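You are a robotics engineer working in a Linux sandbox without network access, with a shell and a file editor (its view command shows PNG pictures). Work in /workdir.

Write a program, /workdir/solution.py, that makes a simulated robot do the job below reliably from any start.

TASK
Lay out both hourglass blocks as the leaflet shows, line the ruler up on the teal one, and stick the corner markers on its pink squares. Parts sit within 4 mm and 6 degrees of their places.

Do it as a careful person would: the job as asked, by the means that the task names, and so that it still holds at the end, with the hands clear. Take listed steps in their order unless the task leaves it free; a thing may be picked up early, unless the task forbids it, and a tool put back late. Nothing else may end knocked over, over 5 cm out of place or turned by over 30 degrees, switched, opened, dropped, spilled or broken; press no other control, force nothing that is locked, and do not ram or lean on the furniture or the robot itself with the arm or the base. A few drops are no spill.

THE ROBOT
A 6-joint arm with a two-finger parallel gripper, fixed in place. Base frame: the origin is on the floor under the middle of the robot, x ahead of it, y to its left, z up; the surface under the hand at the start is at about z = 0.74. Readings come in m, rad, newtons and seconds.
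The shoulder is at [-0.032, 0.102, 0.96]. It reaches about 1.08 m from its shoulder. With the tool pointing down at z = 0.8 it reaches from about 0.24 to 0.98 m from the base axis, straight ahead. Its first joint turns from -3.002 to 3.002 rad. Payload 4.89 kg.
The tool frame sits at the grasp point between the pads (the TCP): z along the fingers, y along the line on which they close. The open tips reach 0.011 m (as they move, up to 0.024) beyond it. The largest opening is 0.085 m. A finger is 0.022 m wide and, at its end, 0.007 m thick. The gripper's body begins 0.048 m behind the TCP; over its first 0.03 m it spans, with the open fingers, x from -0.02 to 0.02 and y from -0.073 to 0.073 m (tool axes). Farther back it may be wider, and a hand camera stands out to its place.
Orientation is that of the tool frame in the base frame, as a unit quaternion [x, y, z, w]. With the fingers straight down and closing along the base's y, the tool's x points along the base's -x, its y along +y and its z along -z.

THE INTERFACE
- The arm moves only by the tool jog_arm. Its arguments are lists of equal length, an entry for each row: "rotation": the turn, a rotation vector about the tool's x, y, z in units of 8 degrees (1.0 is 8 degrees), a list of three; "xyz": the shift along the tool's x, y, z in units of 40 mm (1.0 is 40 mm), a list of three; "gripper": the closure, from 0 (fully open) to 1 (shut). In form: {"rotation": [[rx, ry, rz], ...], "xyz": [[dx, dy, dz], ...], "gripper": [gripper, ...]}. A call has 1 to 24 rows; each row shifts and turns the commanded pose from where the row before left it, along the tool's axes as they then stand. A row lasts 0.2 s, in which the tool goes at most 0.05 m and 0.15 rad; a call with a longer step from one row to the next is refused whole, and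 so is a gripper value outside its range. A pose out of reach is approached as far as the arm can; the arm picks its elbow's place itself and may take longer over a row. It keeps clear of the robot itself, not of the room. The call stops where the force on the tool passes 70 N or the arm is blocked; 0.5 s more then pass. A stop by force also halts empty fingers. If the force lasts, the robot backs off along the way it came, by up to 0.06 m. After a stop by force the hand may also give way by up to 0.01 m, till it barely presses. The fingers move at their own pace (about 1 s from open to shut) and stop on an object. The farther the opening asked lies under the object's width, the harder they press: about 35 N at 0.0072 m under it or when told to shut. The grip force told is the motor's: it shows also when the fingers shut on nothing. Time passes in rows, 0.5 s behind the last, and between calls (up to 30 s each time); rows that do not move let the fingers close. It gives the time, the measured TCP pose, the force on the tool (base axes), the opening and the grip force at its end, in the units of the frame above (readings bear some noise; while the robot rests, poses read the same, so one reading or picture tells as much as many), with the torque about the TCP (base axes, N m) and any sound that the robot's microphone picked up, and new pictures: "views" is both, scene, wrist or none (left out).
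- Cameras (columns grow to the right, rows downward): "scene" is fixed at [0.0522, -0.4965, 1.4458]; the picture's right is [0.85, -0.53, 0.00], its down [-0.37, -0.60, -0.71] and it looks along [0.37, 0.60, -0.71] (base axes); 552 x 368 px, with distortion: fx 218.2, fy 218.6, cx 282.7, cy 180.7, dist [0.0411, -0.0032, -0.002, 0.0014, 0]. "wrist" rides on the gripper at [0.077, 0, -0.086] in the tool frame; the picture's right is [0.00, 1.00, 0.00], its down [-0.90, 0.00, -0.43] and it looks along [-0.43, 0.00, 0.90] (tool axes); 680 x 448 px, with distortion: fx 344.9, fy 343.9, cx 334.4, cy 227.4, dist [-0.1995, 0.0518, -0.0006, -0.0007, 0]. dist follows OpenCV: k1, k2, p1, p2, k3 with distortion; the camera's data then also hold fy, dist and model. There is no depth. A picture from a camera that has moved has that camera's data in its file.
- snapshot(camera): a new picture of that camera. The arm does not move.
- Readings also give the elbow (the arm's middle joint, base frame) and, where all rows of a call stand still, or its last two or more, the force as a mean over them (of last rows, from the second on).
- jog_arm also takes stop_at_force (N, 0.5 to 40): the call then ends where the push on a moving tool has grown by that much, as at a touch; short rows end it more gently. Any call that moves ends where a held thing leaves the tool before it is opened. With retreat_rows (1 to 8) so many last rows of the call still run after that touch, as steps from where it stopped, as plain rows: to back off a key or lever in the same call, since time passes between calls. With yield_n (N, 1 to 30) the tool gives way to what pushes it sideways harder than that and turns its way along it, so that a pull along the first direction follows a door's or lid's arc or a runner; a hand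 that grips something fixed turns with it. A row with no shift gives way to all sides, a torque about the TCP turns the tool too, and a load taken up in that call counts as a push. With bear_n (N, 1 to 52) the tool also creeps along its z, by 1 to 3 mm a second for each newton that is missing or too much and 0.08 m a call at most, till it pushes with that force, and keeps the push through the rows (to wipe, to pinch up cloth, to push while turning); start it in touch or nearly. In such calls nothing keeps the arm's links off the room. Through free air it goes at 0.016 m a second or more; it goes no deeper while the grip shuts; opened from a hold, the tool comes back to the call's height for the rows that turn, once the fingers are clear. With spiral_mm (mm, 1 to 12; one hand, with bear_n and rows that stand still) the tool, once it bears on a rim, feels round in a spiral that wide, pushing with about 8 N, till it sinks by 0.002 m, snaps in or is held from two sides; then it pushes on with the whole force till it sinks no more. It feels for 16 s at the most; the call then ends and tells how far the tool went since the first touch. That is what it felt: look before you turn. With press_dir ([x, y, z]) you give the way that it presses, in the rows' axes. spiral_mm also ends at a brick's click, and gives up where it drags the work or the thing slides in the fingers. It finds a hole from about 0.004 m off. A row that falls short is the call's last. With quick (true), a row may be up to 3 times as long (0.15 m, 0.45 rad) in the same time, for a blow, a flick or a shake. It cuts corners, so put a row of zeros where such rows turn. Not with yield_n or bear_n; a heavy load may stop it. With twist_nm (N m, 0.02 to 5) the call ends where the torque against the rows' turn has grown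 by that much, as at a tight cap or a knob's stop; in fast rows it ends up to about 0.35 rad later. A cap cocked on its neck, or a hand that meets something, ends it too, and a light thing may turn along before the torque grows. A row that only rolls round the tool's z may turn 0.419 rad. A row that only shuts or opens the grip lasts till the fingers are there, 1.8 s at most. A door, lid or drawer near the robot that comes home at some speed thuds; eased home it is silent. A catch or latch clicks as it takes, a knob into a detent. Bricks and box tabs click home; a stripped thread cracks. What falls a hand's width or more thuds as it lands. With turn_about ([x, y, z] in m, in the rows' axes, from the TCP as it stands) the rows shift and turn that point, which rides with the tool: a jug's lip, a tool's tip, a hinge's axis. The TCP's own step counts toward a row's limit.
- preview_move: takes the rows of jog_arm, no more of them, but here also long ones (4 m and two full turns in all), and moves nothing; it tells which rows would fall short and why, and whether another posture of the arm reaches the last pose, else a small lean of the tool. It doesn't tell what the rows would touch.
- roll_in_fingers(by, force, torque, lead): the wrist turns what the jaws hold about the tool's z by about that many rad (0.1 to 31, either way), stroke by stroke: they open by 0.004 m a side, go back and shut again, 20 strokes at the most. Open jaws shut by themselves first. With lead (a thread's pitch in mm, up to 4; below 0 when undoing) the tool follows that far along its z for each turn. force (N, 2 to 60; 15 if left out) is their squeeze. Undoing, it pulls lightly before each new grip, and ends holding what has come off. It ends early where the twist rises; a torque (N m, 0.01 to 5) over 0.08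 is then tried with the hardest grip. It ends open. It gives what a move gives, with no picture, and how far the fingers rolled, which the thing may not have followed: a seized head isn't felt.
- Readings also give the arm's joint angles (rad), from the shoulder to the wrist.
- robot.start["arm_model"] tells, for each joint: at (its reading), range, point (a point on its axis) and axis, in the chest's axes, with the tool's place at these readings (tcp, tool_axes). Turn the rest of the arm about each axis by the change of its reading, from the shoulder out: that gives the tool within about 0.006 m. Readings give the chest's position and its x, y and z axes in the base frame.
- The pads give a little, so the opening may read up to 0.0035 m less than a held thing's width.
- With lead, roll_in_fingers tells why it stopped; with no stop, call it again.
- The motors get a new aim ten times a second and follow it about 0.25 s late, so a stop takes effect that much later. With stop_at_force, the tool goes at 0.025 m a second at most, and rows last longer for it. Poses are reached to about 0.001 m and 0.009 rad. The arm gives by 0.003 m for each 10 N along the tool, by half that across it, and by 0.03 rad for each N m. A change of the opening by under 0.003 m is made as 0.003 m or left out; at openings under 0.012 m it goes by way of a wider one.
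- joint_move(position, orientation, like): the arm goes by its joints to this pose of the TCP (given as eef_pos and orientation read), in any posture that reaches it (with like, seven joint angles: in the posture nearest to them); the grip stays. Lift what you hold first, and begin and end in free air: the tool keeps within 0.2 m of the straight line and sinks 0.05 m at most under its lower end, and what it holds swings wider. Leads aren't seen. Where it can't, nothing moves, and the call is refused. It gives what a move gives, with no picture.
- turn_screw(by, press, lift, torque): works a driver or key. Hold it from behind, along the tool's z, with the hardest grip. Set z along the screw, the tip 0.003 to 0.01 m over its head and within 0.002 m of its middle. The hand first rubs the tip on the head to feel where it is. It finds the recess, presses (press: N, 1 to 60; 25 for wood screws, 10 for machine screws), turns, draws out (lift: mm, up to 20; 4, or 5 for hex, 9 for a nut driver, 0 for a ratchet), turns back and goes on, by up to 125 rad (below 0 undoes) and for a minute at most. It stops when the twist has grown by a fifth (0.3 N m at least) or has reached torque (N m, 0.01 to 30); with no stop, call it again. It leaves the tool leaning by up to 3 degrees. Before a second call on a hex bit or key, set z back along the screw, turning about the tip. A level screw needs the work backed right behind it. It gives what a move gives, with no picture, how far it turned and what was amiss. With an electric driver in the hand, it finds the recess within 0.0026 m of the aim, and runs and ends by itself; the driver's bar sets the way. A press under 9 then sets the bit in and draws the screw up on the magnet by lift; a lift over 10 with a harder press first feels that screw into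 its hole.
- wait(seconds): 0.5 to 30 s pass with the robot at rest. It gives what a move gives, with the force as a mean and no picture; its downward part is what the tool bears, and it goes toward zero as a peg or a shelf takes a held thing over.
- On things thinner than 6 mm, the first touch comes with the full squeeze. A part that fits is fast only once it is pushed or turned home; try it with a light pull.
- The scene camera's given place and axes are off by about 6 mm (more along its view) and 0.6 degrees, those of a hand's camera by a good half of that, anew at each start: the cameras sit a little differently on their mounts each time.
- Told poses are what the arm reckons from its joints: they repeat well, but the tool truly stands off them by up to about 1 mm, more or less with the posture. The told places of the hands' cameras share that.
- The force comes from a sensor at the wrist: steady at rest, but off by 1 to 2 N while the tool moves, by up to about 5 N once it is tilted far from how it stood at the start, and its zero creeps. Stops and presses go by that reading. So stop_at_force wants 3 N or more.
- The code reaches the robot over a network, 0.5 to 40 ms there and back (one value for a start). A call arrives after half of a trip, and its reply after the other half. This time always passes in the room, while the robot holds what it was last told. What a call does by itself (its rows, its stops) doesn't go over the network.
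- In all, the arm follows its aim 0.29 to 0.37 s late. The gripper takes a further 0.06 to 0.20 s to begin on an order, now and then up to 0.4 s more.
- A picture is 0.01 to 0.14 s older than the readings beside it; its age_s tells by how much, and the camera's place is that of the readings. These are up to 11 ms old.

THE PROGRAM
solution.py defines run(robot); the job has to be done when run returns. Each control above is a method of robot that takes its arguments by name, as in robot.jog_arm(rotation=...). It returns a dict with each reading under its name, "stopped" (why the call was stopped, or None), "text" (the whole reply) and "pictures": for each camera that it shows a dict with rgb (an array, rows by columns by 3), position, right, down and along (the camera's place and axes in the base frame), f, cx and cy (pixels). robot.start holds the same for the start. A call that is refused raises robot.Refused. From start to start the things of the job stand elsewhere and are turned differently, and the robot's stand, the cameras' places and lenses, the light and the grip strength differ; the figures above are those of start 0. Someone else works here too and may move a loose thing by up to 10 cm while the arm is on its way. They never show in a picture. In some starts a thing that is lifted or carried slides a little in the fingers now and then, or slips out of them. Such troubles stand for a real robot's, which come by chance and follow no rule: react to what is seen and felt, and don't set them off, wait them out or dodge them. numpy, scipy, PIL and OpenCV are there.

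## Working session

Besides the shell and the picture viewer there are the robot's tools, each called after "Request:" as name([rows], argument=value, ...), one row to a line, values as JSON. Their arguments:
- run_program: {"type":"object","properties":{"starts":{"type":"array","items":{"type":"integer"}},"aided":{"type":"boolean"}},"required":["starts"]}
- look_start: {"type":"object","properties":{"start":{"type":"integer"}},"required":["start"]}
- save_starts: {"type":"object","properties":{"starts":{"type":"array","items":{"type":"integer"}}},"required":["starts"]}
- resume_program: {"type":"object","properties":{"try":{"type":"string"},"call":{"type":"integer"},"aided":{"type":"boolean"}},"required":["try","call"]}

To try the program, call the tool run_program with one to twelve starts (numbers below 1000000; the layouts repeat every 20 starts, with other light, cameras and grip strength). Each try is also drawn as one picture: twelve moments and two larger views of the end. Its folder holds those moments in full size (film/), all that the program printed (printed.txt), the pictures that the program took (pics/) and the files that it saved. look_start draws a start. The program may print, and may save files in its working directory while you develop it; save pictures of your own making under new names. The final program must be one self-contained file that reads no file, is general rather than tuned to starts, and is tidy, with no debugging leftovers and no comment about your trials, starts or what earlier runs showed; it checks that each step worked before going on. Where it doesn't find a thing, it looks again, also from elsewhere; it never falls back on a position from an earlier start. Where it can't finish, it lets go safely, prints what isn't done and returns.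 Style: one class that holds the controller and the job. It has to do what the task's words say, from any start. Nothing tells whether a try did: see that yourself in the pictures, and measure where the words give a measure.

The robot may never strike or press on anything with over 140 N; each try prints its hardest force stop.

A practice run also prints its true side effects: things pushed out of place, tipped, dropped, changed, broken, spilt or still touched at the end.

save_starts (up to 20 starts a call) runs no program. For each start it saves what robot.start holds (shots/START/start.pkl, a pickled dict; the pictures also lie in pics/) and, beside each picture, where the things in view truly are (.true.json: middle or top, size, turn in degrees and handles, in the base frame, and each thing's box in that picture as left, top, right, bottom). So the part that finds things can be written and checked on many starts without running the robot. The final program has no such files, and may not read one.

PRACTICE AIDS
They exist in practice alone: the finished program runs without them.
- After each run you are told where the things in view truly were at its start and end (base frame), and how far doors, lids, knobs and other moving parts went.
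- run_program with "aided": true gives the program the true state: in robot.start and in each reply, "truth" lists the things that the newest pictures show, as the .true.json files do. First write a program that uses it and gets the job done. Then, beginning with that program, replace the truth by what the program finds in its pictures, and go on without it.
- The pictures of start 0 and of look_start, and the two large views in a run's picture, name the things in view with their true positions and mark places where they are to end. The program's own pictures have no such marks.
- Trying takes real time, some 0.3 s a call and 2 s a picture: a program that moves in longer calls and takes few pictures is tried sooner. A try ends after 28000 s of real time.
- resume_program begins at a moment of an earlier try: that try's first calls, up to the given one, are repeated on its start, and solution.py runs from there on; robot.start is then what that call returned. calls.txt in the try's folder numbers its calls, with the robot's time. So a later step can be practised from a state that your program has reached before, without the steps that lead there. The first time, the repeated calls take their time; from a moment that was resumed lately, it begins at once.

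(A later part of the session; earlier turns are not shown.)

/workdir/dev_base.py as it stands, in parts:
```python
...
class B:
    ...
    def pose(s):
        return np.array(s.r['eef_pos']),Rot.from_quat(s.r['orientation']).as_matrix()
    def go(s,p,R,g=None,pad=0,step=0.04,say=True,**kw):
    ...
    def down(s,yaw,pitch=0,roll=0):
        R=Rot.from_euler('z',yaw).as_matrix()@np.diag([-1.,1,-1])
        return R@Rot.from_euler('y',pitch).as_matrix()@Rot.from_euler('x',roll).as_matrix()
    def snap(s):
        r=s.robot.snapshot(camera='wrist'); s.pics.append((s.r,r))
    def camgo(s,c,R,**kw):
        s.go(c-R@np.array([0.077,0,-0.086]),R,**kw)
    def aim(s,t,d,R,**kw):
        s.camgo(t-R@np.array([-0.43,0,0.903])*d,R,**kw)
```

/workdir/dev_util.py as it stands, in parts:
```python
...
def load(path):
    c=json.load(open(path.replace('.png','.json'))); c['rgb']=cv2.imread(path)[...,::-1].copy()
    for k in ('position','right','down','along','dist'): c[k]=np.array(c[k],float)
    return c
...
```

View /workdir/tmp/a.png

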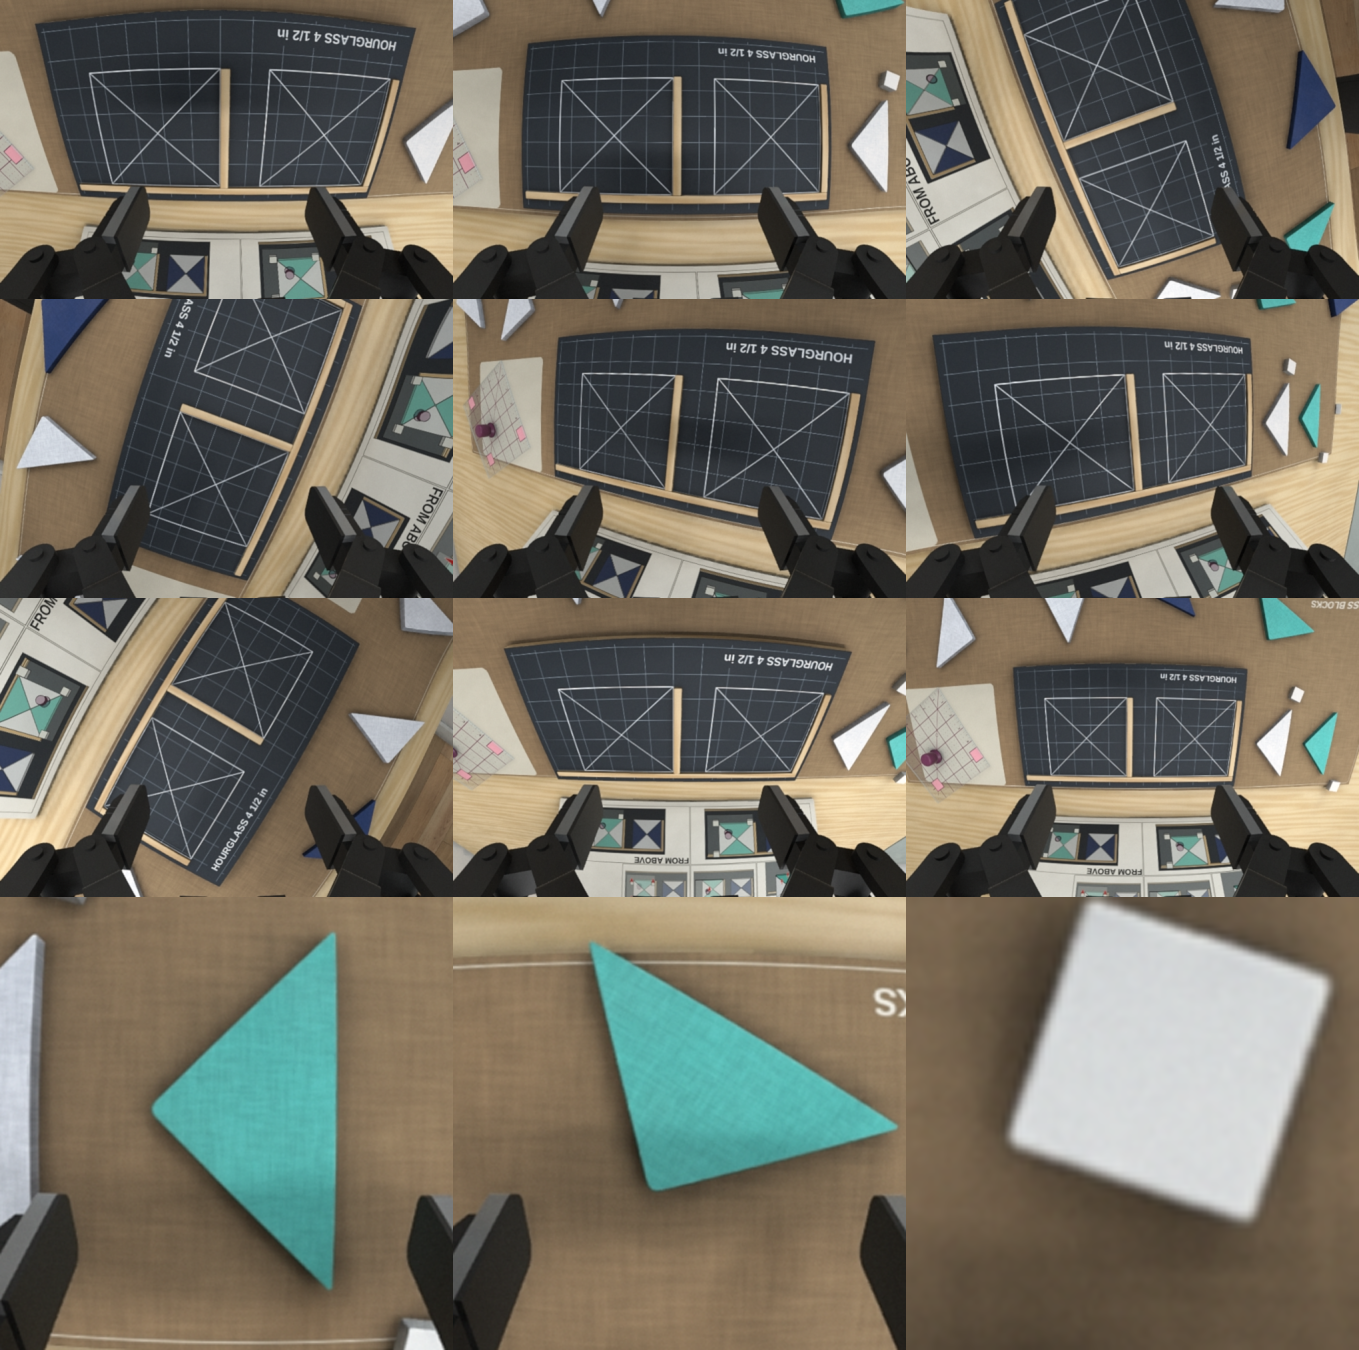

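```bash
cd /workdir; cat > dev_metro.py <<'E'
import numpy as np, cv2, pickle
from scipy.spatial.transform import Rotation as Rot
from scipy.optimize import least_squares
from scipy.ndimage import map_coordinates, gaussian_filter1d
np.set_printoptions(suppress=True,precision=2,linewidth=160)
def camRT(c,m):
    R=np.stack([c['right'],c['down'],c['along']],1); U,_,V=np.linalg.svd(R); R=U@V
    return R@Rot.from_rotvec(m[3:]).as_matrix(), c['position']+R@m[:3]
def proj(c,m,P):
    R,t=camRT(c,m); q=(P-t)@R
    x=q[...,0]/q[...,2];y=q[...,1]/q[...,2];r2=x*x+y*y;k1,k2,p1,p2,k3=c['dist']
    s=1+k1*r2+k2*r2*r2+k3*r2**3
    return np.stack([c['f']*(x*s+2*p1*x*y+p2*(r2+2*x*x))+c['cx'],c['fy']*(y*s+p1*(r2+2*y*y)+2*p2*x*y)+c['cy']],-1)
def W(b,P): return P@Rot.from_rotvec([b[4],b[5],0]).as_matrix().T@Rot.from_euler('z',b[3]).as_matrix().T+b[:3]
def measure(c,m,b,pts,tan,kind,rng):
    p=proj(c,m,W(b,pts)); t=proj(c,m,W(b,pts+tan*1e-3))-p; t/=np.linalg.norm(t,axis=1)[:,None]; n=np.stack([-t[:,1],t[:,0]],1)
    o=np.arange(-rng-4,rng+4.01,0.25)
    g=(c['rgb'].astype(float)/255)**2.2
    q=p[:,None,None]+o[None,:,None,None]*n[:,None,None]+np.arange(-2,3)[None,None,:,None]*t[:,None,None]
    pr=np.stack([map_coordinates(g[...,k],[q[...,1],q[...,0]],order=1).mean(2) for k in range(3)],-1)
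    e=np.linalg.norm(gaussian_filter1d(pr,3,axis=1,order=1),axis=2); r=-gaussian_filter1d(pr.mean(2),4,axis=1,order=2)*8
    resp=np.where(kind[:,None]==0,e,r*kind[:,None]); resp[:,:16]=0; resp[:,-16:]=0
    k=resp.argmax(1).clip(1,len(o)-2); i=np.arange(len(k)); a,bb,cc=resp[i,k-1],resp[i,k],resp[i,k+1]
    off=o[k]+0.25*0.5*(a-cc)/np.minimum(a-2*bb+cc,-1e-9)
    ok=(p[:,0]>12)&(p[:,0]<668)&(p[:,1]>12)&(p[:,1]<275)&(k>16)&(k<len(o)-17)
    return p+off[:,None]*n,n,ok,bb
def segs(S,step=0.004):
    P=[];T=[];K=[];I=[]
    for j,(a,b,k) in enumerate(S):
        a=np.array(a)/1000;b=np.array(b)/1000;L=np.linalg.norm(b-a);n=max(2,int(L/step))
        for f in np.linspace(0.1,0.9,n): P.append(a+f*(b-a));T.append((b-a)/L);K.append(k);I.append(j)
    return np.array(P),np.array(T),np.array(K),np.array(I)
if __name__=='__main__':
  D=pickle.load(open('runs/004_start0/pics.pkl','rb')); C=[s['pictures']['wrist'] for r,s in D]
  S=[];N=[]
  for x0 in (-150.5,6):
    x1=x0+114.3;y1=71;y0=y1-114.3
    S+=[((x1,y0,0),(x1,y1,0),1),((x0,y0,0),(x1,y0,0),1),((x0,y0,0),(x1,y1,0),1),((x0,y1,0),(x1,y0,0),1)];N+=['sqR','sqF','d1','d2']
  S+=[((-165,-90,0),(165,-90,0),0),((-165,90,0),(165,90,0),0),((-165,-90,0),(-165,90,0),0),((165,-90,0),(165,90,0),0)];N+=['F','B','L','R']
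  n0=len(S)
  S+=[((-150,-56,0),(160,-56,0),1),((-160,-81.4,0),(160,-81.4,0),1),((133,-80,0),(133,70,0),1),((158.4,-80,0),(158.4,70,0),1),((-19.5,-80,0),(-19.5,70,0),1),((-150.5,-43,0),(-150.5,71,0),1),((-150.5,71,0),(-36,71,0),1),((6,71,0),(120,71,0),1),((6,-43,0),(6,71,0),1)];N+=['g','g','gv','gv','gv','sqL','sqB','sqB','sqL']
  S+=[((-160,80,4),(160,80,4),0),((-150,72,4),(160,72,4),0),((-159.5,-43,4),(-159.5,72,4),0),((-151.5,-43,4),(-151.5,72,4),0),((-3,-43,4),(-3,72,4),0),((5,-43,4),(5,72,4),0),((-3,-43,4),(5,-43,4),0),((162,72,4),(162,80,4),0)];N+=['fb out','fb in','fl out','fl in','fm l','fm r','fm end','fb end']
  pts,tan,kind,I=segs(S); nor=np.stack([-tan[:,1],tan[:,0],0*tan[:,0]],1)
  m=np.zeros(6); b=np.array([0.573,0.322,0.760,np.radians(-45),0,0]); d=np.zeros(len(S))
  for it,rng in enumerate((9,5,3,2,2,1.5,1.5)):
    M=[measure(c,m,b,pts+nor*d[I,None],tan,kind,rng) for c in C[:9]]
    use=(I<n0) if it<3 else I>=0
    def res(x):
        dd=x[12:]*(it>=2)
        r=[((proj(c,x[:6],W(x[6:12],pts+nor*dd[I,None]))-q)*n).sum(1)[ok&use] for c,(q,n,ok,_) in zip(C,M)]
        return np.concatenate(r+[x[12:]*10,[1e5*(x[12+8]+x[12+9]),1e5*(x[12+10]+x[12+11])]])
    o=least_squares(res,np.r_[m,b,d],loss='cauchy',f_scale=0.5,x_scale=1e-3); m,b,d=o.x[:6],o.x[6:12],o.x[12:]
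    print(rng,np.median(abs(o.fun)),m[:3]*1000,np.degrees(m[3:]),b[:3]*1000,np.degrees(b[3:]))
  for j,s in enumerate(S):
    k=np.where(I==j)[0][0]; print(N[j],np.array(s[0])+nor[k]*d[j]*1000,np.array(s[1])+nor[k]*d[j]*1000)
  for c,(q,n,ok,_) in zip(C,M):
    r=((proj(c,m,W(b,pts+nor*d[I,None]))-q)*n).sum(1)[ok]; print(np.median(abs(r)).round(2),end=' ')
  pickle.dump(m,open('tmp/mount0.pkl','wb'))
  def part(c,b,S,fix):
    pts,tan,kind,I=segs(S,0.002); nor=np.stack([-tan[:,1],tan[:,0],0*tan[:,0]],1); d=np.zeros(len(S)); b=np.array(b)
    for rng in (6,3,2):
        q,n,ok,_=measure(c,m,b,pts+nor*d[I,None],tan,kind,rng)
        def res(x):
            bb=b.copy(); bb[[0,1,3]]=x[:3]
            return np.r_[((proj(c,m,W(bb,pts+nor*x[3:][I,None]))-q)*n).sum(1)[ok],x[3:]*30]
        o=least_squares(res,np.r_[b[[0,1,3]],d],loss='cauchy',f_scale=.5,x_scale=1e-3); b[[0,1,3]]=o.x[:3]; d=o.x[3:]
    print('\npart',b[:3]*1000,np.degrees(b[3]),'left offsets',d*1000,np.median(abs(o.fun))); return b
  T=[((-57.15,28.575,0),(0,-28.575,0),0),((0,-28.575,0),(57.15,28.575,0),0),((57.15,28.575,0),(-57.15,28.575,0),0)]
  b1=part(C[9],[0.364,0.56,0.756,np.radians(45),0,0],T,0); part(C[10],[0.31,0.36,0.756,np.radians(104),0,0],T,0)
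  Q=[(-9.5,-9.5,0),(9.5,-9.5,0),(9.5,9.5,0),(-9.5,9.5,0)]
  part(C[11],[0.35,0.462,0.757,np.radians(117),0,0],[(Q[i],Q[(i+1)%4],0) for i in range(4)],0)
  X,Y=np.meshgrid(np.arange(-65,65,0.1),np.arange(35,-35,-0.1)); mp=proj(C[9],m,W(b1,np.stack([X,Y,0*X],-1)/1000)).astype(np.float32)
  im=cv2.remap(C[9]['rgb'],mp[...,0],mp[...,1],cv2.INTER_CUBIC)
  cv2.polylines(im,[np.int32([[(t[0][0]+65)*10,(35-t[0][1])*10] for t in T])],True,(255,0,0),1); cv2.imwrite('tmp/a.png',im[...,::-1])
  # ruler
  C3=[s['pictures']['wrist'] for s in pickle.load(open('runs/003_start0/pics.pkl','rb'))][-2:]
  h=76.2; S=[]
  for k in range(1,6): S+=[((-h+25.4*k,h-5,0),(-h+25.4*k,h-75,0),-1),((-h+5,h-25.4*k,0),(-h+75,h-25.4*k,0),-1)]
  n0=len(S)
  for cx,cy in ((124.3,10),(124.3,124.3),(10,124.3)):
    Q=[(-h+cx+a*10,h-cy+b_*10,0) for a,b_ in ((-1,-1),(1,-1),(1,1),(-1,1))]; S+=[(Q[i],Q[(i+1)%4],-1) for i in range(4)]
  pts,tan,kind,I=segs(S,0.002); nor=np.stack([-tan[:,1],tan[:,0],0*tan[:,0]],1); d=np.zeros(len(S)); b=np.array([0.834,0.111,0.751,np.radians(76),0,0])
  for it,rng in enumerate((6,3,2,2)):
    M=[measure(c,m,b,pts+nor*d[I,None],tan,kind,rng) for c in C3]
    def res(x): return np.concatenate([((proj(c,m,W(x[:6],pts+nor*x[6:][I,None]))-q)*n).sum(1)[ok] for c,(q,n,ok,_) in zip(C3,M)]+[x[6:]*np.where(np.arange(len(S))<n0,1e5,10)])
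    o=least_squares(res,np.r_[b,d],loss='cauchy',f_scale=.5,x_scale=1e-3); b,d=o.x[:6],o.x[6:]
  print('ruler',b[:3]*1000,np.degrees(b[3:]),np.median(abs(o.fun)),d[n0:].reshape(3,4)*1000)
  pickle.dump(b,open('tmp/ruler0.pkl','wb'))
E
time python3 dev_metro.py
```

```text
9 0.4106644480700129 [-4.48  1.55  0.44] [-0.18  0.48  0.04] [572.94 321.43 759.71] [-45.31   0.3   -0.09]
5 0.39615168256936073 [-4.42  1.47  0.45] [-0.19  0.47 -0.05] [572.97 321.42 759.72] [-45.2    0.41  -0.07]
3 0.1506193432448845 [-3.78  1.35  1.51] [-0.18  0.35 -0.2 ] [573.76 321.95 759.58] [-45.09  -0.07   0.06]
2 0.149866360588986 [-3.76  1.21  1.76] [-0.21  0.34 -0.15] [573.74 321.93 759.61] [-45.14  -0.03   0.1 ]
2 0.15228185497367763 [-3.69  1.21  2.1 ] [-0.19  0.33 -0.18] [573.75 321.95 759.6 ] [-45.11  -0.06   0.07]
1.5 0.15236594534029677 [-3.7  1.2  2.1] [-0.2   0.33 -0.18] [573.75 321.94 759.6 ] [-45.11  -0.06   0.07]
1.5 0.15189079976328407 [-3.72  1.2   2.1 ] [-0.2   0.34 -0.18] [573.75 321.94 759.6 ] [-45.11  -0.06   0.07]
sqR [-35.6 -43.3   0. ] [-35.6  71.    0. ]
sqF [-150.5   -44.27    0.  ] [-36.2  -44.27   0.  ]
d1 [-149.78  -44.02    0.  ] [-35.48  70.28   0.  ]
d2 [-150.77   70.73    0.  ] [-36.47 -43.57   0.  ]
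sqR [119.55 -43.3    0.  ] [119.55  71.     0.  ]
sqF [  6.   -44.31   0.  ] [120.3  -44.31   0.  ]
d1 [  6.12 -43.42   0.  ] [120.42  70.88   0.  ]
d2 [ 5.08 70.08  0.  ] [119.38 -44.22   0.  ]
F [-165.    -89.92    0.  ] [165.   -89.92   0.  ]
B [-165.     89.92    0.  ] [165.    89.92   0.  ]
L [-164.85  -90.      0.  ] [-164.85   90.      0.  ]
R [164.85 -90.     0.  ] [164.85  90.     0.  ]
g [-150.    -57.22    0.  ] [160.   -57.22   0.  ]
g [-160.    -82.58    0.  ] [160.   -82.58   0.  ]
gv [132.27 -80.     0.  ] [132.27  70.     0.  ]
gv [157.68 -80.     0.  ] [157.68  70.     0.  ]
gv [-20.31 -80.     0.  ] [-20.31  70.     0.  ]
sqL [-150.15  -43.      0.  ] [-150.15   71.      0.  ]
sqB [-150.5    69.92    0.  ] [-36.    69.92   0.  ]
sqB [ 6.   69.94  0.  ] [120.    69.94   0.  ]
sqL [  5.06 -43.     0.  ] [ 5.06 71.    0.  ]
fb out [-160.     77.56    4.  ] [160.    77.56   4.  ]
fb in [-150.     70.66    4.  ] [160.    70.66   4.  ]
fl out [-157.73  -43.      4.  ] [-157.73   72.      4.  ]
fl in [-150.8  -43.     4. ] [-150.8   72.     4. ]
fm l [ -2.78 -43.     4.  ] [-2.78 72.    4.  ]
fm r [  4.84 -43.     4.  ] [ 4.84 72.    4.  ]
fm end [ -3.   -44.17   4.  ] [  5.   -44.17   4.  ]
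fb end [161.4  72.    4. ] [161.4  80.    4. ]
0.17 0.27 0.1 0.11 0.13 0.18 0.1 0.18 0.16 
part [364.75 558.98 756.  ] 44.78073236525429 left offsets [0.54 0.56 0.77] 0.05068221912992285

part [310.46 360.   756.  ] 104.36275741447072 left offsets [0.52 0.57 0.75] 0.0629008680191228

part [350.27 461.75 757.  ] 116.68509312897119 left offsets [0.16 0.18 0.16 0.18] 0.044074741210901325
ruler [834.14 111.14 748.42] [75.68  0.1   0.02] 0.1628243358676574 [[-0.07 -0.07  0.26  0.13]
 [ 0.11  0.09 -0.26 -0.11]
 [-0.1  -0.23  0.04  0.49]]
real	0m10.409s
user	0m15.849s
sys	0m0.320s
```

View /workdir/tmp/a.png

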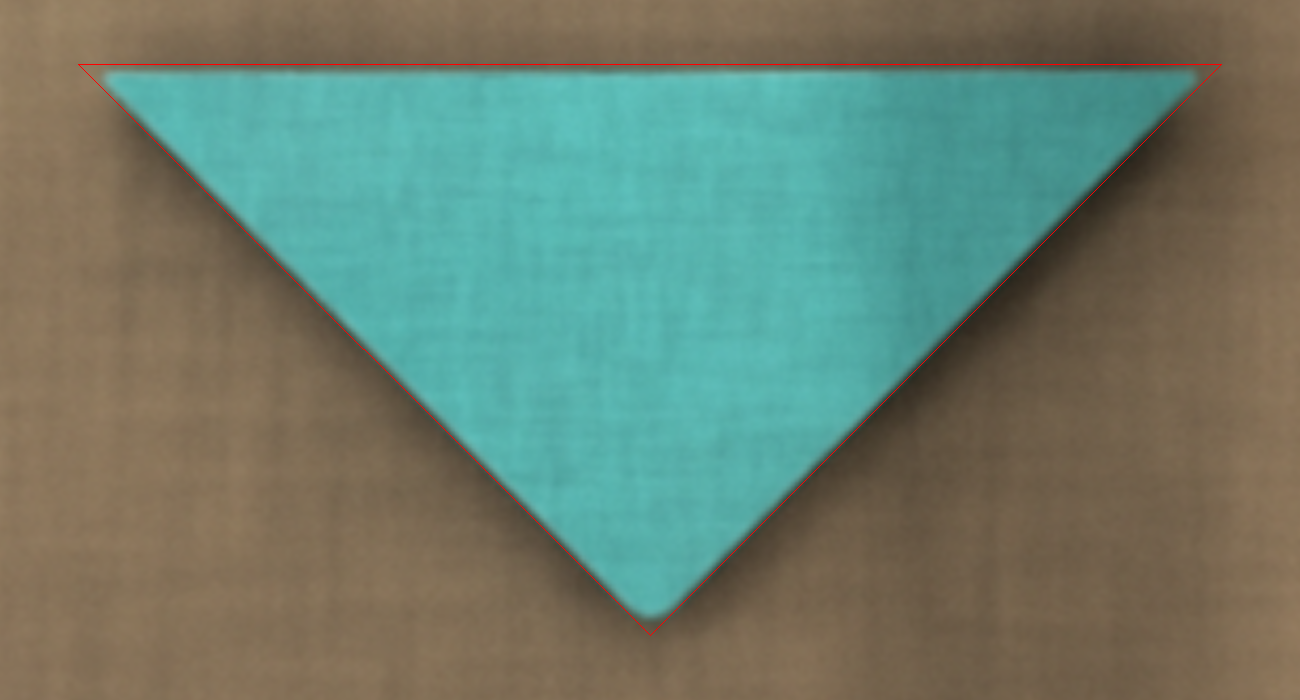

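```bash
cd /workdir; cat dev_base.py > solution.py; cat >> solution.py <<'E'
def run(robot):
    s=B(robot)
    b=s.T['gridded layout board'][0]; c=np.array(b['centre']); yaw=np.radians(b['yaw'])
    u=np.array([np.cos(yaw),np.sin(yaw),0]); v=np.array([-u[1],u[0],0]); z=np.array([0,0,1.])
    p,R=s.pose(); s.go(np.array([p[0],p[1],1.11]),R,say=False)
    R=s.down(yaw+np.pi/2,np.radians(12))
    for du in (0.33,0.11,-0.11,-0.35):
        s.camgo(c+u*du-v*0.06+z*0.44,R,pad=2,say=False); s.snap()
    s.camgo(c-v*0.06+z*0.34,R,say=False)
    for dy,pitch,roll,d in [(0,-15,0,0.26),(0,15,20,0.24),(80,15,0,0.24),(0,0,0,0.21),(-80,15,0,0.24),(0,15,-20,0.24)]:
        R=s.down(yaw+np.pi/2+np.radians(dy),np.radians(pitch),np.radians(roll))
        s.aim(c+R@np.array([-0.03,0,0]),d,R,pad=2,say=False); s.snap()
    pickle.dump((robot.start,s.pics),open('pics.pkl','wb'))
E
python3 -c "
import json
for s in range(20):
    t=json.load(open(f'shots/{s}/pics/000_scene.true.json'))['things']
    print(s,[(x['name'][:5],x['centre'],x['tilt']) for x in t if 'patch' in x['name'] and (x['tilt'] or x['centre'][2]!=0.752)], 'minr %.3f'%min(((x['centre'][0]-0.06)**2+x['centre'][1]**2)**.5 for x in t))
"
```

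```text
0 [] minr 0.395
1 [] minr 0.284
2 [] minr 0.432
3 [] minr 0.439
4 [('navy ', [0.434, 0.163, 0.752], 16)] minr 0.408
5 [] minr 0.331
6 [('navy ', [0.231, 0.459, 0.749], 10), ('teal ', [0.29, 0.155, 0.75], 11)] minr 0.277
7 [('white', [0.754, -0.031, 0.751], 8), ('white', [0.629, -0.051, 0.749], 11)] minr 0.426
8 [] minr 0.361
9 [] minr 0.296
10 [] minr 0.461
11 [('white', [0.51, 0.0, 0.749], 12)] minr 0.356
12 [] minr 0.392
13 [] minr 0.389
14 [] minr 0.418
15 [] minr 0.473
16 [] minr 0.397
17 [] minr 0.425
18 [('white', [0.724, -0.045, 0.753], 10), ('navy ', [0.321, 0.201, 0.75], 15)] minr 0.329
19 [('white', [0.505, 0.077, 0.749], 13)] minr 0.409
```

Request:
run_program(starts=[101,102,103,104,105,106,107,108,109,110], aided=true)

```text
start 101: the program ran to its end; ended at 32 s after 22 calls; force stops 0; side effects: none; picture: runs/005_start101/film.png
truly, at the start (base frame, m): gridded layout board middle [0.498, 0.254, 0.756], turned -46.0 degrees; white triangle patch middle [0.354, 0.441, 0.752], turned 59.0 degrees; navy triangle patch middle [0.176, 0.406, 0.752], turned -136.0 degrees; white triangle patch middle [0.678, -0.131, 0.752], turned -44.0 degrees; navy triangle patch middle [0.308, 0.237, 0.752], turned -58.0 degrees; teal triangle patch middle [0.292, 0.495, 0.752], turned 44.0 degrees; white triangle patch middle [0.558, -0.042, 0.752], turned -125.0 degrees; teal triangle patch middle [0.241, 0.339, 0.752], turned -136.0 degrees; white triangle patch middle [0.387, 0.099, 0.752], turned 114.0 degrees; knobbed square ruler middle [0.778, -0.016, 0.761], turned -44.0 degrees; white corner marker middle [0.216, 0.237, 0.751], turned -176.0 degrees; white corner marker middle [0.079, 0.427, 0.752], turned 131.0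 degrees; hourglass blocks leaflet middle [0.645, 0.461, 0.873], turned -54.0 degrees; brown project board middle [0.459, 0.216, 0.744], turned -46.0 degrees
truly, at the end (base frame, m): gridded layout board middle [0.498, 0.254, 0.756], turned -46.0 degrees; white triangle patch middle [0.354, 0.441, 0.752], turned 59.0 degrees; navy triangle patch middle [0.176, 0.406, 0.752], turned -136.0 degrees; white triangle patch middle [0.678, -0.131, 0.752], turned -44.0 degrees; navy triangle patch middle [0.308, 0.237, 0.752], turned -58.0 degrees; teal triangle patch middle [0.292, 0.495, 0.752], turned 44.0 degrees; white triangle patch middle [0.558, -0.042, 0.752], turned -125.0 degrees; teal triangle patch middle [0.241, 0.339, 0.752], turned -136.0 degrees; white triangle patch middle [0.387, 0.099, 0.752], turned 114.0 degrees; knobbed square ruler middle [0.778, -0.016, 0.761], turned -44.0 degrees; white corner marker middle [0.216, 0.237, 0.751], turned -176.0 degrees; white corner marker middle [0.079, 0.427, 0.752], turned 131.0 degrees; white corner marker middle [0.243, 0.578, 0.752], turned -128.0 degrees; brown project board middle [0.459, 0.216, 0.744], turned -46.0 degrees; hourglass blocks leaflet middle [0.645, 0.461, 0.873], turned -54.0 degrees

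start 102: the program ran to its end; ended at 31 s after 22 calls; force stops 0; side effects: none; picture: runs/005_start102/film.png
truly, at the start (base frame, m): gridded layout board middle [0.636, 0.26, 0.756], turned -44.0 degrees; white triangle patch middle [0.49, 0.43, 0.752], turned 46.0 degrees; navy triangle patch middle [0.37, 0.462, 0.752], turned -136.0 degrees; white triangle patch middle [0.815, -0.12, 0.752], turned 76.0 degrees; navy triangle patch middle [0.461, 0.161, 0.752], turned -151.0 degrees; teal triangle patch middle [0.414, 0.578, 0.752], turned 121.0 degrees; white triangle patch middle [0.681, -0.026, 0.752], turned -158.0 degrees; teal triangle patch middle [0.378, 0.305, 0.752], turned -49.0 degrees; white triangle patch middle [0.578, 0.071, 0.752], turned 162.0 degrees; knobbed square ruler middle [0.922, 0.058, 0.761], turned 75.0 degrees; white corner marker middle [0.478, 0.514, 0.752], turned 94.0 degrees; white corner marker middle [0.204, 0.427, 0.75], turned -23.0 degrees; white corner marker middle [0.267, 0.439, 0.752], turned 63.0 degrees
truly, at the end (base frame, m): gridded layout board middle [0.636, 0.26, 0.756], turned -44.0 degrees; white triangle patch middle [0.49, 0.43, 0.752], turned 46.0 degrees; navy triangle patch middle [0.37, 0.462, 0.752], turned -136.0 degrees; white triangle patch middle [0.815, -0.12, 0.752], turned 76.0 degrees; navy triangle patch middle [0.461, 0.161, 0.752], turned -151.0 degrees; teal triangle patch middle [0.414, 0.578, 0.752], turned 121.0 degrees; white triangle patch middle [0.681, -0.026, 0.752], turned -158.0 degrees; teal triangle patch middle [0.378, 0.305, 0.752], turned -49.0 degrees; white triangle patch middle [0.578, 0.071, 0.752], turned 162.0 degrees; knobbed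 square ruler middle [0.922, 0.058, 0.761], turned 75.0 degrees; white corner marker middle [0.478, 0.514, 0.752], turned 94.0 degrees; white corner marker middle [0.204, 0.427, 0.75], turned -23.0 degrees; white corner marker middle [0.267, 0.439, 0.752], turned 63.0 degrees; brown project board middle [0.598, 0.221, 0.744], turned -44.0 degrees; hourglass blocks leaflet middle [0.785, 0.459, 0.873], turned -44.0 degrees

start 103: the program ran to its end; ended at 31 s after 22 calls; force stops 0; side effects: none; picture: runs/005_start103/film.png
truly, at the start (base frame, m): gridded layout board middle [0.68, 0.286, 0.756], turned -45.0 degrees; white triangle patch middle [0.536, 0.458, 0.752], turned 45.0 degrees; navy triangle patch middle [0.355, 0.434, 0.752], turned -135.0 degrees; white triangle patch middle [0.873, -0.096, 0.752], turned -75.0 degrees; navy triangle patch middle [0.51, 0.186, 0.752], turned -64.0 degrees; teal triangle patch middle [0.458, 0.649, 0.752], turned 110.0 degrees; white triangle patch middle [0.762, -0.023, 0.752], turned -158.0 degrees; teal triangle patch middle [0.405, 0.277, 0.752], turned 101.0 degrees; white triangle patch middle [0.625, 0.112, 0.752], turned -45.0 degrees; knobbed square ruler middle [0.976, 0.143, 0.761], turned -47.0 degrees; white corner marker middle [0.319, 0.517, 0.752], turned -32.0 degrees; white corner marker middle [0.267, 0.387, 0.748], turned -127.0 degrees; white corner marker middle [0.25, 0.422, 0.752], turned 127.0 degrees; brown project board middle [0.641, 0.247, 0.744], turned -45.0 degrees
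truly, at the end (base frame, m): gridded layout board middle [0.68, 0.286, 0.756], turned -45.0 degrees; white triangle patch middle [0.536, 0.458, 0.752], turned 45.0 degrees; navy triangle patch middle [0.355, 0.434, 0.752], turned -135.0 degrees; white triangle patch middle [0.873, -0.096, 0.752], turned -75.0 degrees; navy triangle patch middle [0.51, 0.186, 0.752], turned -64.0 degrees; teal triangle patch middle [0.458, 0.649, 0.752], turned 110.0 degrees; white triangle patch middle [0.762, -0.023, 0.752], turned -158.0 degrees; teal triangle patch middle [0.405, 0.277, 0.752], turned 101.0 degrees; white triangle patch middle [0.625, 0.112, 0.752], turned -45.0 degrees; knobbed square ruler middle [0.976, 0.143, 0.761], turned -47.0 degrees; white corner marker middle [0.319, 0.517, 0.752], turned -32.0 degrees; white corner marker middle [0.267, 0.387, 0.748], turned -127.0 degrees; white corner marker middle [0.25, 0.422, 0.752], turned 127.0 degrees; brown project board middle [0.641, 0.247, 0.744], turned -45.0 degrees; hourglass blocks leaflet middle [0.843, 0.471, 0.873], turned -40.0 degrees

start 104: the program ran to its end; ended at 32 s after 22 calls; force stops 0; side effects: none; picture: runs/005_start104/film.png
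truly, at the start (base frame, m): gridded layout board middle [0.644, 0.251, 0.756], turned -45.0 degrees; white triangle patch middle [0.5, 0.423, 0.752], turned 45.0 degrees; navy triangle patch middle [0.236, 0.394, 0.752], turned -66.0 degrees; white triangle patch middle [0.798, -0.134, 0.752], turned 174.0 degrees; navy triangle patch middle [0.434, 0.163, 0.752], turned 137.0 degrees; teal triangle patch middle [0.425, 0.536, 0.752], turned -53.0 degrees; white triangle patch middle [0.661, -0.04, 0.752], turned 94.0 degrees; teal triangle patch middle [0.386, 0.333, 0.752], turned -135.0 degrees; white triangle patch middle [0.59, 0.077, 0.752], turned -45.0 degrees; knobbed square ruler middle [0.943, 0.038, 0.761], turned 25.0 degrees; white corner marker middle [0.445, 0.264, 0.752], turned -176.0 degrees; white corner marker middle [0.322, 0.424, 0.752], turned 60.0 degrees; white corner marker middle [0.342, 0.509, 0.752], turned 73.0 degrees
truly, at the end (base frame, m): gridded layout board middle [0.644, 0.251, 0.756], turned -45.0 degrees; white triangle patch middle [0.5, 0.423, 0.752], turned 45.0 degrees; navy triangle patch middle [0.236, 0.394, 0.752], turned -66.0 degrees; white triangle patch middle [0.798, -0.134, 0.752], turned 174.0 degrees; navy triangle patch middle [0.434, 0.163, 0.752], turned 137.0 degrees; teal triangle patch middle [0.425, 0.536, 0.752], turned -53.0 degrees; white triangle patch middle [0.661, -0.04, 0.752], turned 94.0 degrees; teal triangle patch middle [0.386, 0.333, 0.752], turned -135.0 degrees; white triangle patch middle [0.59, 0.077, 0.752], turned -45.0 degrees; knobbed square ruler middle [0.943, 0.038, 0.761], turned 25.0 degrees; white corner marker middle [0.445, 0.264, 0.752], turned -176.0 degrees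; white corner marker middle [0.322, 0.424, 0.752], turned 60.0 degrees; white corner marker middle [0.342, 0.509, 0.752], turned 73.0 degrees; brown project board middle [0.605, 0.212, 0.744], turned -45.0 degrees; hourglass blocks leaflet middle [0.841, 0.43, 0.873], turned -32.0 degrees

start 105: the program ran to its end; ended at 31 s after 22 calls; force stops 0; side effects: none; picture: runs/005_start105/film.png
truly, at the start (base frame, m): gridded layout board middle [0.538, 0.216, 0.756], turned -45.0 degrees; white triangle patch middle [0.394, 0.388, 0.752], turned 45.0 degrees; navy triangle patch middle [0.196, 0.454, 0.752], turned 106.0 degrees; white triangle patch middle [0.713, -0.179, 0.752], turned 156.0 degrees; navy triangle patch middle [0.371, 0.154, 0.752], turned -45.0 degrees; teal triangle patch middle [0.371, 0.514, 0.752], turned -126.0 degrees; white triangle patch middle [0.563, -0.045, 0.752], turned -112.0 degrees; teal triangle patch middle [0.261, 0.263, 0.752], turned -27.0 degrees; white triangle patch middle [0.484, 0.041, 0.752], turned -45.0 degrees; knobbed square ruler middle [0.834, 0.03, 0.761], turned 152.0 degrees; white corner marker middle [0.13, 0.337, 0.752], turned 40.0 degrees; white corner marker middle [0.303, 0.547, 0.752], turned 54.0 degrees; white corner marker middle [0.244, 0.513, 0.752], turned 67.0 degrees; brown project board middle [0.499, 0.177, 0.744], turned -45.0 degrees; hourglass blocks leaflet middle [0.681, 0.441, 0.873], turned -47.0 degrees
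truly, at the end (base frame, m): gridded layout board middle [0.538, 0.216, 0.756], turned -45.0 degrees; white triangle patch middle [0.394, 0.388, 0.752], turned 45.0 degrees; navy triangle patch middle [0.196, 0.454, 0.752], turned 106.0 degrees; white triangle patch middle [0.713, -0.179, 0.752], turned 156.0 degrees; navy triangle patch middle [0.371, 0.154, 0.752], turned -45.0 degrees; teal triangle patch middle [0.371, 0.514, 0.752], turned -126.0 degrees; white triangle patch middle [0.563, -0.045, 0.752], turned -112.0 degrees; teal triangle patch middle [0.261, 0.263, 0.752], turned -27.0 degrees; white triangle patch middle [0.484, 0.041, 0.752], turned -45.0 degrees; knobbed square ruler middle [0.834, 0.03, 0.761], turned 152.0 degrees; white corner marker middle [0.13, 0.337, 0.752], turned 40.0 degrees; white corner marker middle [0.303, 0.547, 0.752], turned 54.0 degrees; white corner marker middle [0.244, 0.513, 0.752], turned 67.0 degrees; brown project board middle [0.499, 0.177, 0.744], turned -45.0 degrees; hourglass blocks leaflet middle [0.681, 0.441, 0.873], turned -47.0 degrees

start 106: the program ran to its end; ended at 32 s after 22 calls; force stops 0; side effects: none; picture: runs/005_start106/film.png
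truly, at the start (base frame, m): gridded layout board middle [0.573, 0.18, 0.756], turned -45.0 degrees; white triangle patch middle [0.43, 0.352, 0.752], turned 45.0 degrees; navy triangle patch middle [0.231, 0.459, 0.749], turned -140.0 degrees; white triangle patch middle [0.765, -0.166, 0.752], turned -43.0 degrees; navy triangle patch middle [0.43, 0.112, 0.752], turned -50.0 degrees; teal triangle patch middle [0.364, 0.418, 0.752], turned 45.0 degrees; white triangle patch middle [0.635, -0.079, 0.752], turned -135.0 degrees; teal triangle patch middle [0.29, 0.155, 0.75], turned 14.0 degrees; white triangle patch middle [0.523, -0.038, 0.752], turned 90.0 degrees; knobbed square ruler middle [0.846, 0.002, 0.761], turned 136.0 degrees; white corner marker middle [0.351, 0.536, 0.752], turned 124.0 degrees; white corner marker middle [0.166, 0.376, 0.749], turned 134.0 degrees; white corner marker middle [0.238, 0.225, 0.752], turned -52.0 degrees
truly, at the end (base frame, m): gridded layout board middle [0.573, 0.18, 0.756], turned -45.0 degrees; white triangle patch middle [0.43, 0.352, 0.752], turned 45.0 degrees; navy triangle patch middle [0.231, 0.459, 0.749], turned -140.0 degrees; white triangle patch middle [0.765, -0.166, 0.752], turned -43.0 degrees; navy triangle patch middle [0.43, 0.112, 0.752], turned -50.0 degrees; teal triangle patch middle [0.364, 0.418, 0.752], turned 45.0 degrees; white triangle patch middle [0.635, -0.079, 0.752], turned -135.0 degrees; teal triangle patch middle [0.29, 0.155, 0.75], turned 14.0 degrees; white triangle patch middle [0.523, -0.038, 0.752], turned 90.0 degrees; knobbed square ruler middle [0.846, 0.002, 0.761], turned 136.0 degrees; white corner marker middle [0.351, 0.536, 0.752], turned 124.0 degrees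; white corner marker middle [0.166, 0.376, 0.749], turned 134.0 degrees; white corner marker middle [0.238, 0.225, 0.752], turned -52.0 degrees; brown project board middle [0.535, 0.141, 0.744], turned -45.0 degrees; hourglass blocks leaflet middle [0.718, 0.36, 0.873], turned -49.0 degrees

start 107: the program ran to its end; ended at 31 s after 22 calls; force stops 0; side effects: none; picture: runs/005_start107/film.png
truly, at the start (base frame, m): gridded layout board middle [0.538, 0.357, 0.756], turned -45.0 degrees; white triangle patch middle [0.394, 0.529, 0.752], turned 45.0 degrees; navy triangle patch middle [0.195, 0.487, 0.752], turned 57.0 degrees; white triangle patch middle [0.754, -0.031, 0.751], turned -33.0 degrees; navy triangle patch middle [0.373, 0.289, 0.752], turned 171.0 degrees; teal triangle patch middle [0.333, 0.571, 0.752], turned 45.0 degrees; white triangle patch middle [0.629, -0.051, 0.749], turned -43.0 degrees; teal triangle patch middle [0.28, 0.439, 0.752], turned -135.0 degrees; white triangle patch middle [0.474, 0.168, 0.752], turned -49.0 degrees; knobbed square ruler middle [0.844, 0.145, 0.761], turned -10.0 degrees; white corner marker middle [0.282, 0.671, 0.752], turned -149.0 degrees; white corner marker middle [0.325, 0.371, 0.752], turned -20.0 degrees; white corner marker middle [0.379, 0.667, 0.75], turned -152.0 degrees; brown project board middle [0.499, 0.318, 0.744], turned -45.0 degrees; hourglass blocks leaflet middle [0.724, 0.532, 0.873], turned -51.0 degrees
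truly, at the end (base frame, m): gridded layout board middle [0.538, 0.357, 0.756], turned -45.0 degrees; white triangle patch middle [0.394, 0.529, 0.752], turned 45.0 degrees; navy triangle patch middle [0.195, 0.487, 0.752], turned 57.0 degrees; white triangle patch middle [0.754, -0.031, 0.751], turned -33.0 degrees; navy triangle patch middle [0.373, 0.289, 0.752], turned 171.0 degrees; teal triangle patch middle [0.333, 0.571, 0.752], turned 45.0 degrees; white triangle patch middle [0.629, -0.051, 0.749], turned -43.0 degrees; teal triangle patch middle [0.28, 0.439, 0.752], turned -135.0 degrees; white triangle patch middle [0.474, 0.168, 0.752], turned -49.0 degrees; knobbed square ruler middle [0.844, 0.145, 0.761], turned -10.0 degrees; white corner marker middle [0.282, 0.671, 0.752], turned -149.0 degrees; white corner marker middle [0.325, 0.371, 0.752], turned -20.0 degrees; white corner marker middle [0.379, 0.667, 0.75], turned -152.0 degrees; brown project board middle [0.499, 0.318, 0.744], turned -45.0 degrees; hourglass blocks leaflet middle [0.724, 0.532, 0.873], turned -51.0 degrees

start 108: the program ran to its end; ended at 30 s after 22 calls; force stops 0; side effects: none; picture: runs/005_start108/film.png
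truly, at the start (base frame, m): gridded layout board middle [0.569, 0.254, 0.756], turned -44.0 degrees; white triangle patch middle [0.423, 0.425, 0.752], turned 46.0 degrees; navy triangle patch middle [0.182, 0.363, 0.752], turned -35.0 degrees; white triangle patch middle [0.738, -0.125, 0.752], turned -88.0 degrees; navy triangle patch middle [0.349, 0.217, 0.752], turned 152.0 degrees; teal triangle patch middle [0.421, 0.531, 0.752], turned 50.0 degrees; white triangle patch middle [0.594, -0.047, 0.752], turned 3.0 degrees; teal triangle patch middle [0.281, 0.311, 0.752], turned 42.0 degrees; white triangle patch middle [0.469, 0.107, 0.752], turned 99.0 degrees; knobbed square ruler middle [0.836, 0.038, 0.761], turned -26.0 degrees; brown project board middle [0.531, 0.215, 0.744], turned -44.0 degrees; hourglass blocks leaflet middle [0.753, 0.435, 0.873], turned -53.0 degrees
truly, at the end (base frame, m): gridded layout board middle [0.569, 0.254, 0.756], turned -44.0 degrees; white triangle patch middle [0.423, 0.425, 0.752], turned 46.0 degrees; navy triangle patch middle [0.182, 0.363, 0.752], turned -35.0 degrees; white triangle patch middle [0.738, -0.125, 0.752], turned -88.0 degrees; navy triangle patch middle [0.349, 0.217, 0.752], turned 152.0 degrees; teal triangle patch middle [0.421, 0.531, 0.752], turned 50.0 degrees; white triangle patch middle [0.594, -0.047, 0.752], turned 3.0 degrees; teal triangle patch middle [0.281, 0.311, 0.752], turned 42.0 degrees; white triangle patch middle [0.469, 0.107, 0.752], turned 99.0 degrees; knobbed square ruler middle [0.836, 0.038, 0.761], turned -26.0 degrees; white corner marker middle [0.255, 0.411, 0.752], turned -97.0 degrees; white corner marker middle [0.337, 0.43, 0.752], turned 44.0 degrees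; white corner marker middle [0.321, 0.509, 0.752], turned -63.0 degrees; brown project board middle [0.531, 0.215, 0.744], turned -44.0 degrees; hourglass blocks leaflet middle [0.753, 0.435, 0.873], turned -53.0 degrees

start 109: the program ran to its end; ended at 30 s after 22 calls; force stops 0; side effects: none; picture: runs/005_start109/film.png
truly, at the start (base frame, m): gridded layout board middle [0.529, 0.156, 0.756], turned -45.0 degrees; white triangle patch middle [0.387, 0.329, 0.752], turned 45.0 degrees; navy triangle patch middle [0.179, 0.305, 0.752], turned 102.0 degrees; white triangle patch middle [0.689, -0.237, 0.752], turned -129.0 degrees; navy triangle patch middle [0.347, 0.126, 0.752], turned 125.0 degrees; teal triangle patch middle [0.321, 0.395, 0.752], turned 45.0 degrees; white triangle patch middle [0.606, -0.126, 0.752], turned 48.0 degrees; teal triangle patch middle [0.264, 0.214, 0.752], turned 65.0 degrees; white triangle patch middle [0.431, -0.049, 0.752], turned 17.0 degrees; knobbed square ruler middle [0.742, -0.042, 0.761], turned -45.0 degrees; white corner marker middle [0.278, 0.475, 0.752], turned -116.0 degrees; white corner marker middle [0.186, 0.465, 0.744], turned -115.0 degrees; brown project board middle [0.49, 0.117, 0.744], turned -45.0 degrees; hourglass blocks leaflet middle [0.76, 0.268, 0.873], turned -45.0 degrees
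truly, at the end (base frame, m): gridded layout board middle [0.529, 0.156, 0.756], turned -45.0 degrees; white triangle patch middle [0.387, 0.329, 0.752], turned 45.0 degrees; navy triangle patch middle [0.179, 0.305, 0.752], turned 102.0 degrees; white triangle patch middle [0.689, -0.237, 0.752], turned -129.0 degrees; navy triangle patch middle [0.347, 0.126, 0.752], turned 125.0 degrees; teal triangle patch middle [0.321, 0.395, 0.752], turned 45.0 degrees; white triangle patch middle [0.606, -0.126, 0.752], turned 48.0 degrees; teal triangle patch middle [0.264, 0.214, 0.752], turned 65.0 degrees; white triangle patch middle [0.431, -0.049, 0.752], turned 17.0 degrees; knobbed square ruler middle [0.742, -0.042, 0.761], turned -45.0 degrees; white corner marker middle [0.278, 0.475, 0.752], turned -116.0 degrees; white corner marker middle [0.343, 0.494, 0.75], turned -72.0 degrees; white corner marker middle [0.186, 0.465, 0.744], turned -115.0 degrees; brown project board middle [0.49, 0.117, 0.744], turned -45.0 degrees; hourglass blocks leaflet middle [0.76, 0.268, 0.873], turned -45.0 degrees

start 110: the program ran to its end; ended at 33 s after 22 calls; force stops 0; side effects: none; picture: runs/005_start110/film.png
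truly, at the start (base frame, m): gridded layout board middle [0.68, 0.286, 0.756], turned -45.0 degrees; white triangle patch middle [0.536, 0.458, 0.752], turned 45.0 degrees; navy triangle patch middle [0.355, 0.434, 0.752], turned -135.0 degrees; white triangle patch middle [0.878, -0.104, 0.752], turned 1.0 degrees; navy triangle patch middle [0.483, 0.184, 0.752], turned -77.0 degrees; teal triangle patch middle [0.471, 0.644, 0.752], turned 100.0 degrees; white triangle patch middle [0.71, -0.001, 0.752], turned 58.0 degrees; teal triangle patch middle [0.398, 0.339, 0.752], turned 130.0 degrees; white triangle patch middle [0.585, 0.116, 0.752], turned 30.0 degrees; knobbed square ruler middle [0.969, 0.107, 0.761], turned 27.0 degrees; white corner marker middle [0.298, 0.491, 0.752], turned 48.0 degrees; white corner marker middle [0.378, 0.588, 0.749], turned -41.0 degrees; white corner marker middle [0.45, 0.517, 0.752], turned 158.0 degrees; brown project board middle [0.641, 0.247, 0.744], turned -45.0 degrees
truly, at the end (base frame, m): gridded layout board middle [0.68, 0.286, 0.756], turned -45.0 degrees; white triangle patch middle [0.536, 0.458, 0.752], turned 45.0 degrees; navy triangle patch middle [0.355, 0.434, 0.752], turned -135.0 degrees; white triangle patch middle [0.878, -0.104, 0.752], turned 1.0 degrees; navy triangle patch middle [0.483, 0.184, 0.752], turned -77.0 degrees; teal triangle patch middle [0.471, 0.644, 0.752], turned 100.0 degrees; white triangle patch middle [0.71, -0.001, 0.752], turned 58.0 degrees; teal triangle patch middle [0.398, 0.339, 0.752], turned 130.0 degrees; white triangle patch middle [0.585, 0.116, 0.752], turned 30.0 degrees; knobbed square ruler middle [0.969, 0.107, 0.761], turned 27.0 degrees; white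 corner marker middle [0.298, 0.491, 0.752], turned 48.0 degrees; white corner marker middle [0.378, 0.588, 0.749], turned -41.0 degrees; white corner marker middle [0.45, 0.517, 0.752], turned 158.0 degrees; brown project board middle [0.641, 0.247, 0.744], turned -45.0 degrees; hourglass blocks leaflet middle [0.805, 0.52, 0.873], turned -50.0 degrees
```

```bash
cd /workdir; python3 -c "
import cv2,numpy as np,pickle
rows=[]
for s in (104,106,107,109):
    st,P=pickle.load(open(f'runs/005_start{s}/pics.pkl','rb'))
    rows.append(np.hstack([cv2.resize(P[k][1]['pictures']['wrist']['rgb'][::-1,::-1,::-1],(510,336),interpolation=cv2.INTER_AREA) for k in (3,2,0)]))
cv2.imwrite('tmp/a.png',np.vstack(rows))
"
```

```text
(no output)
```

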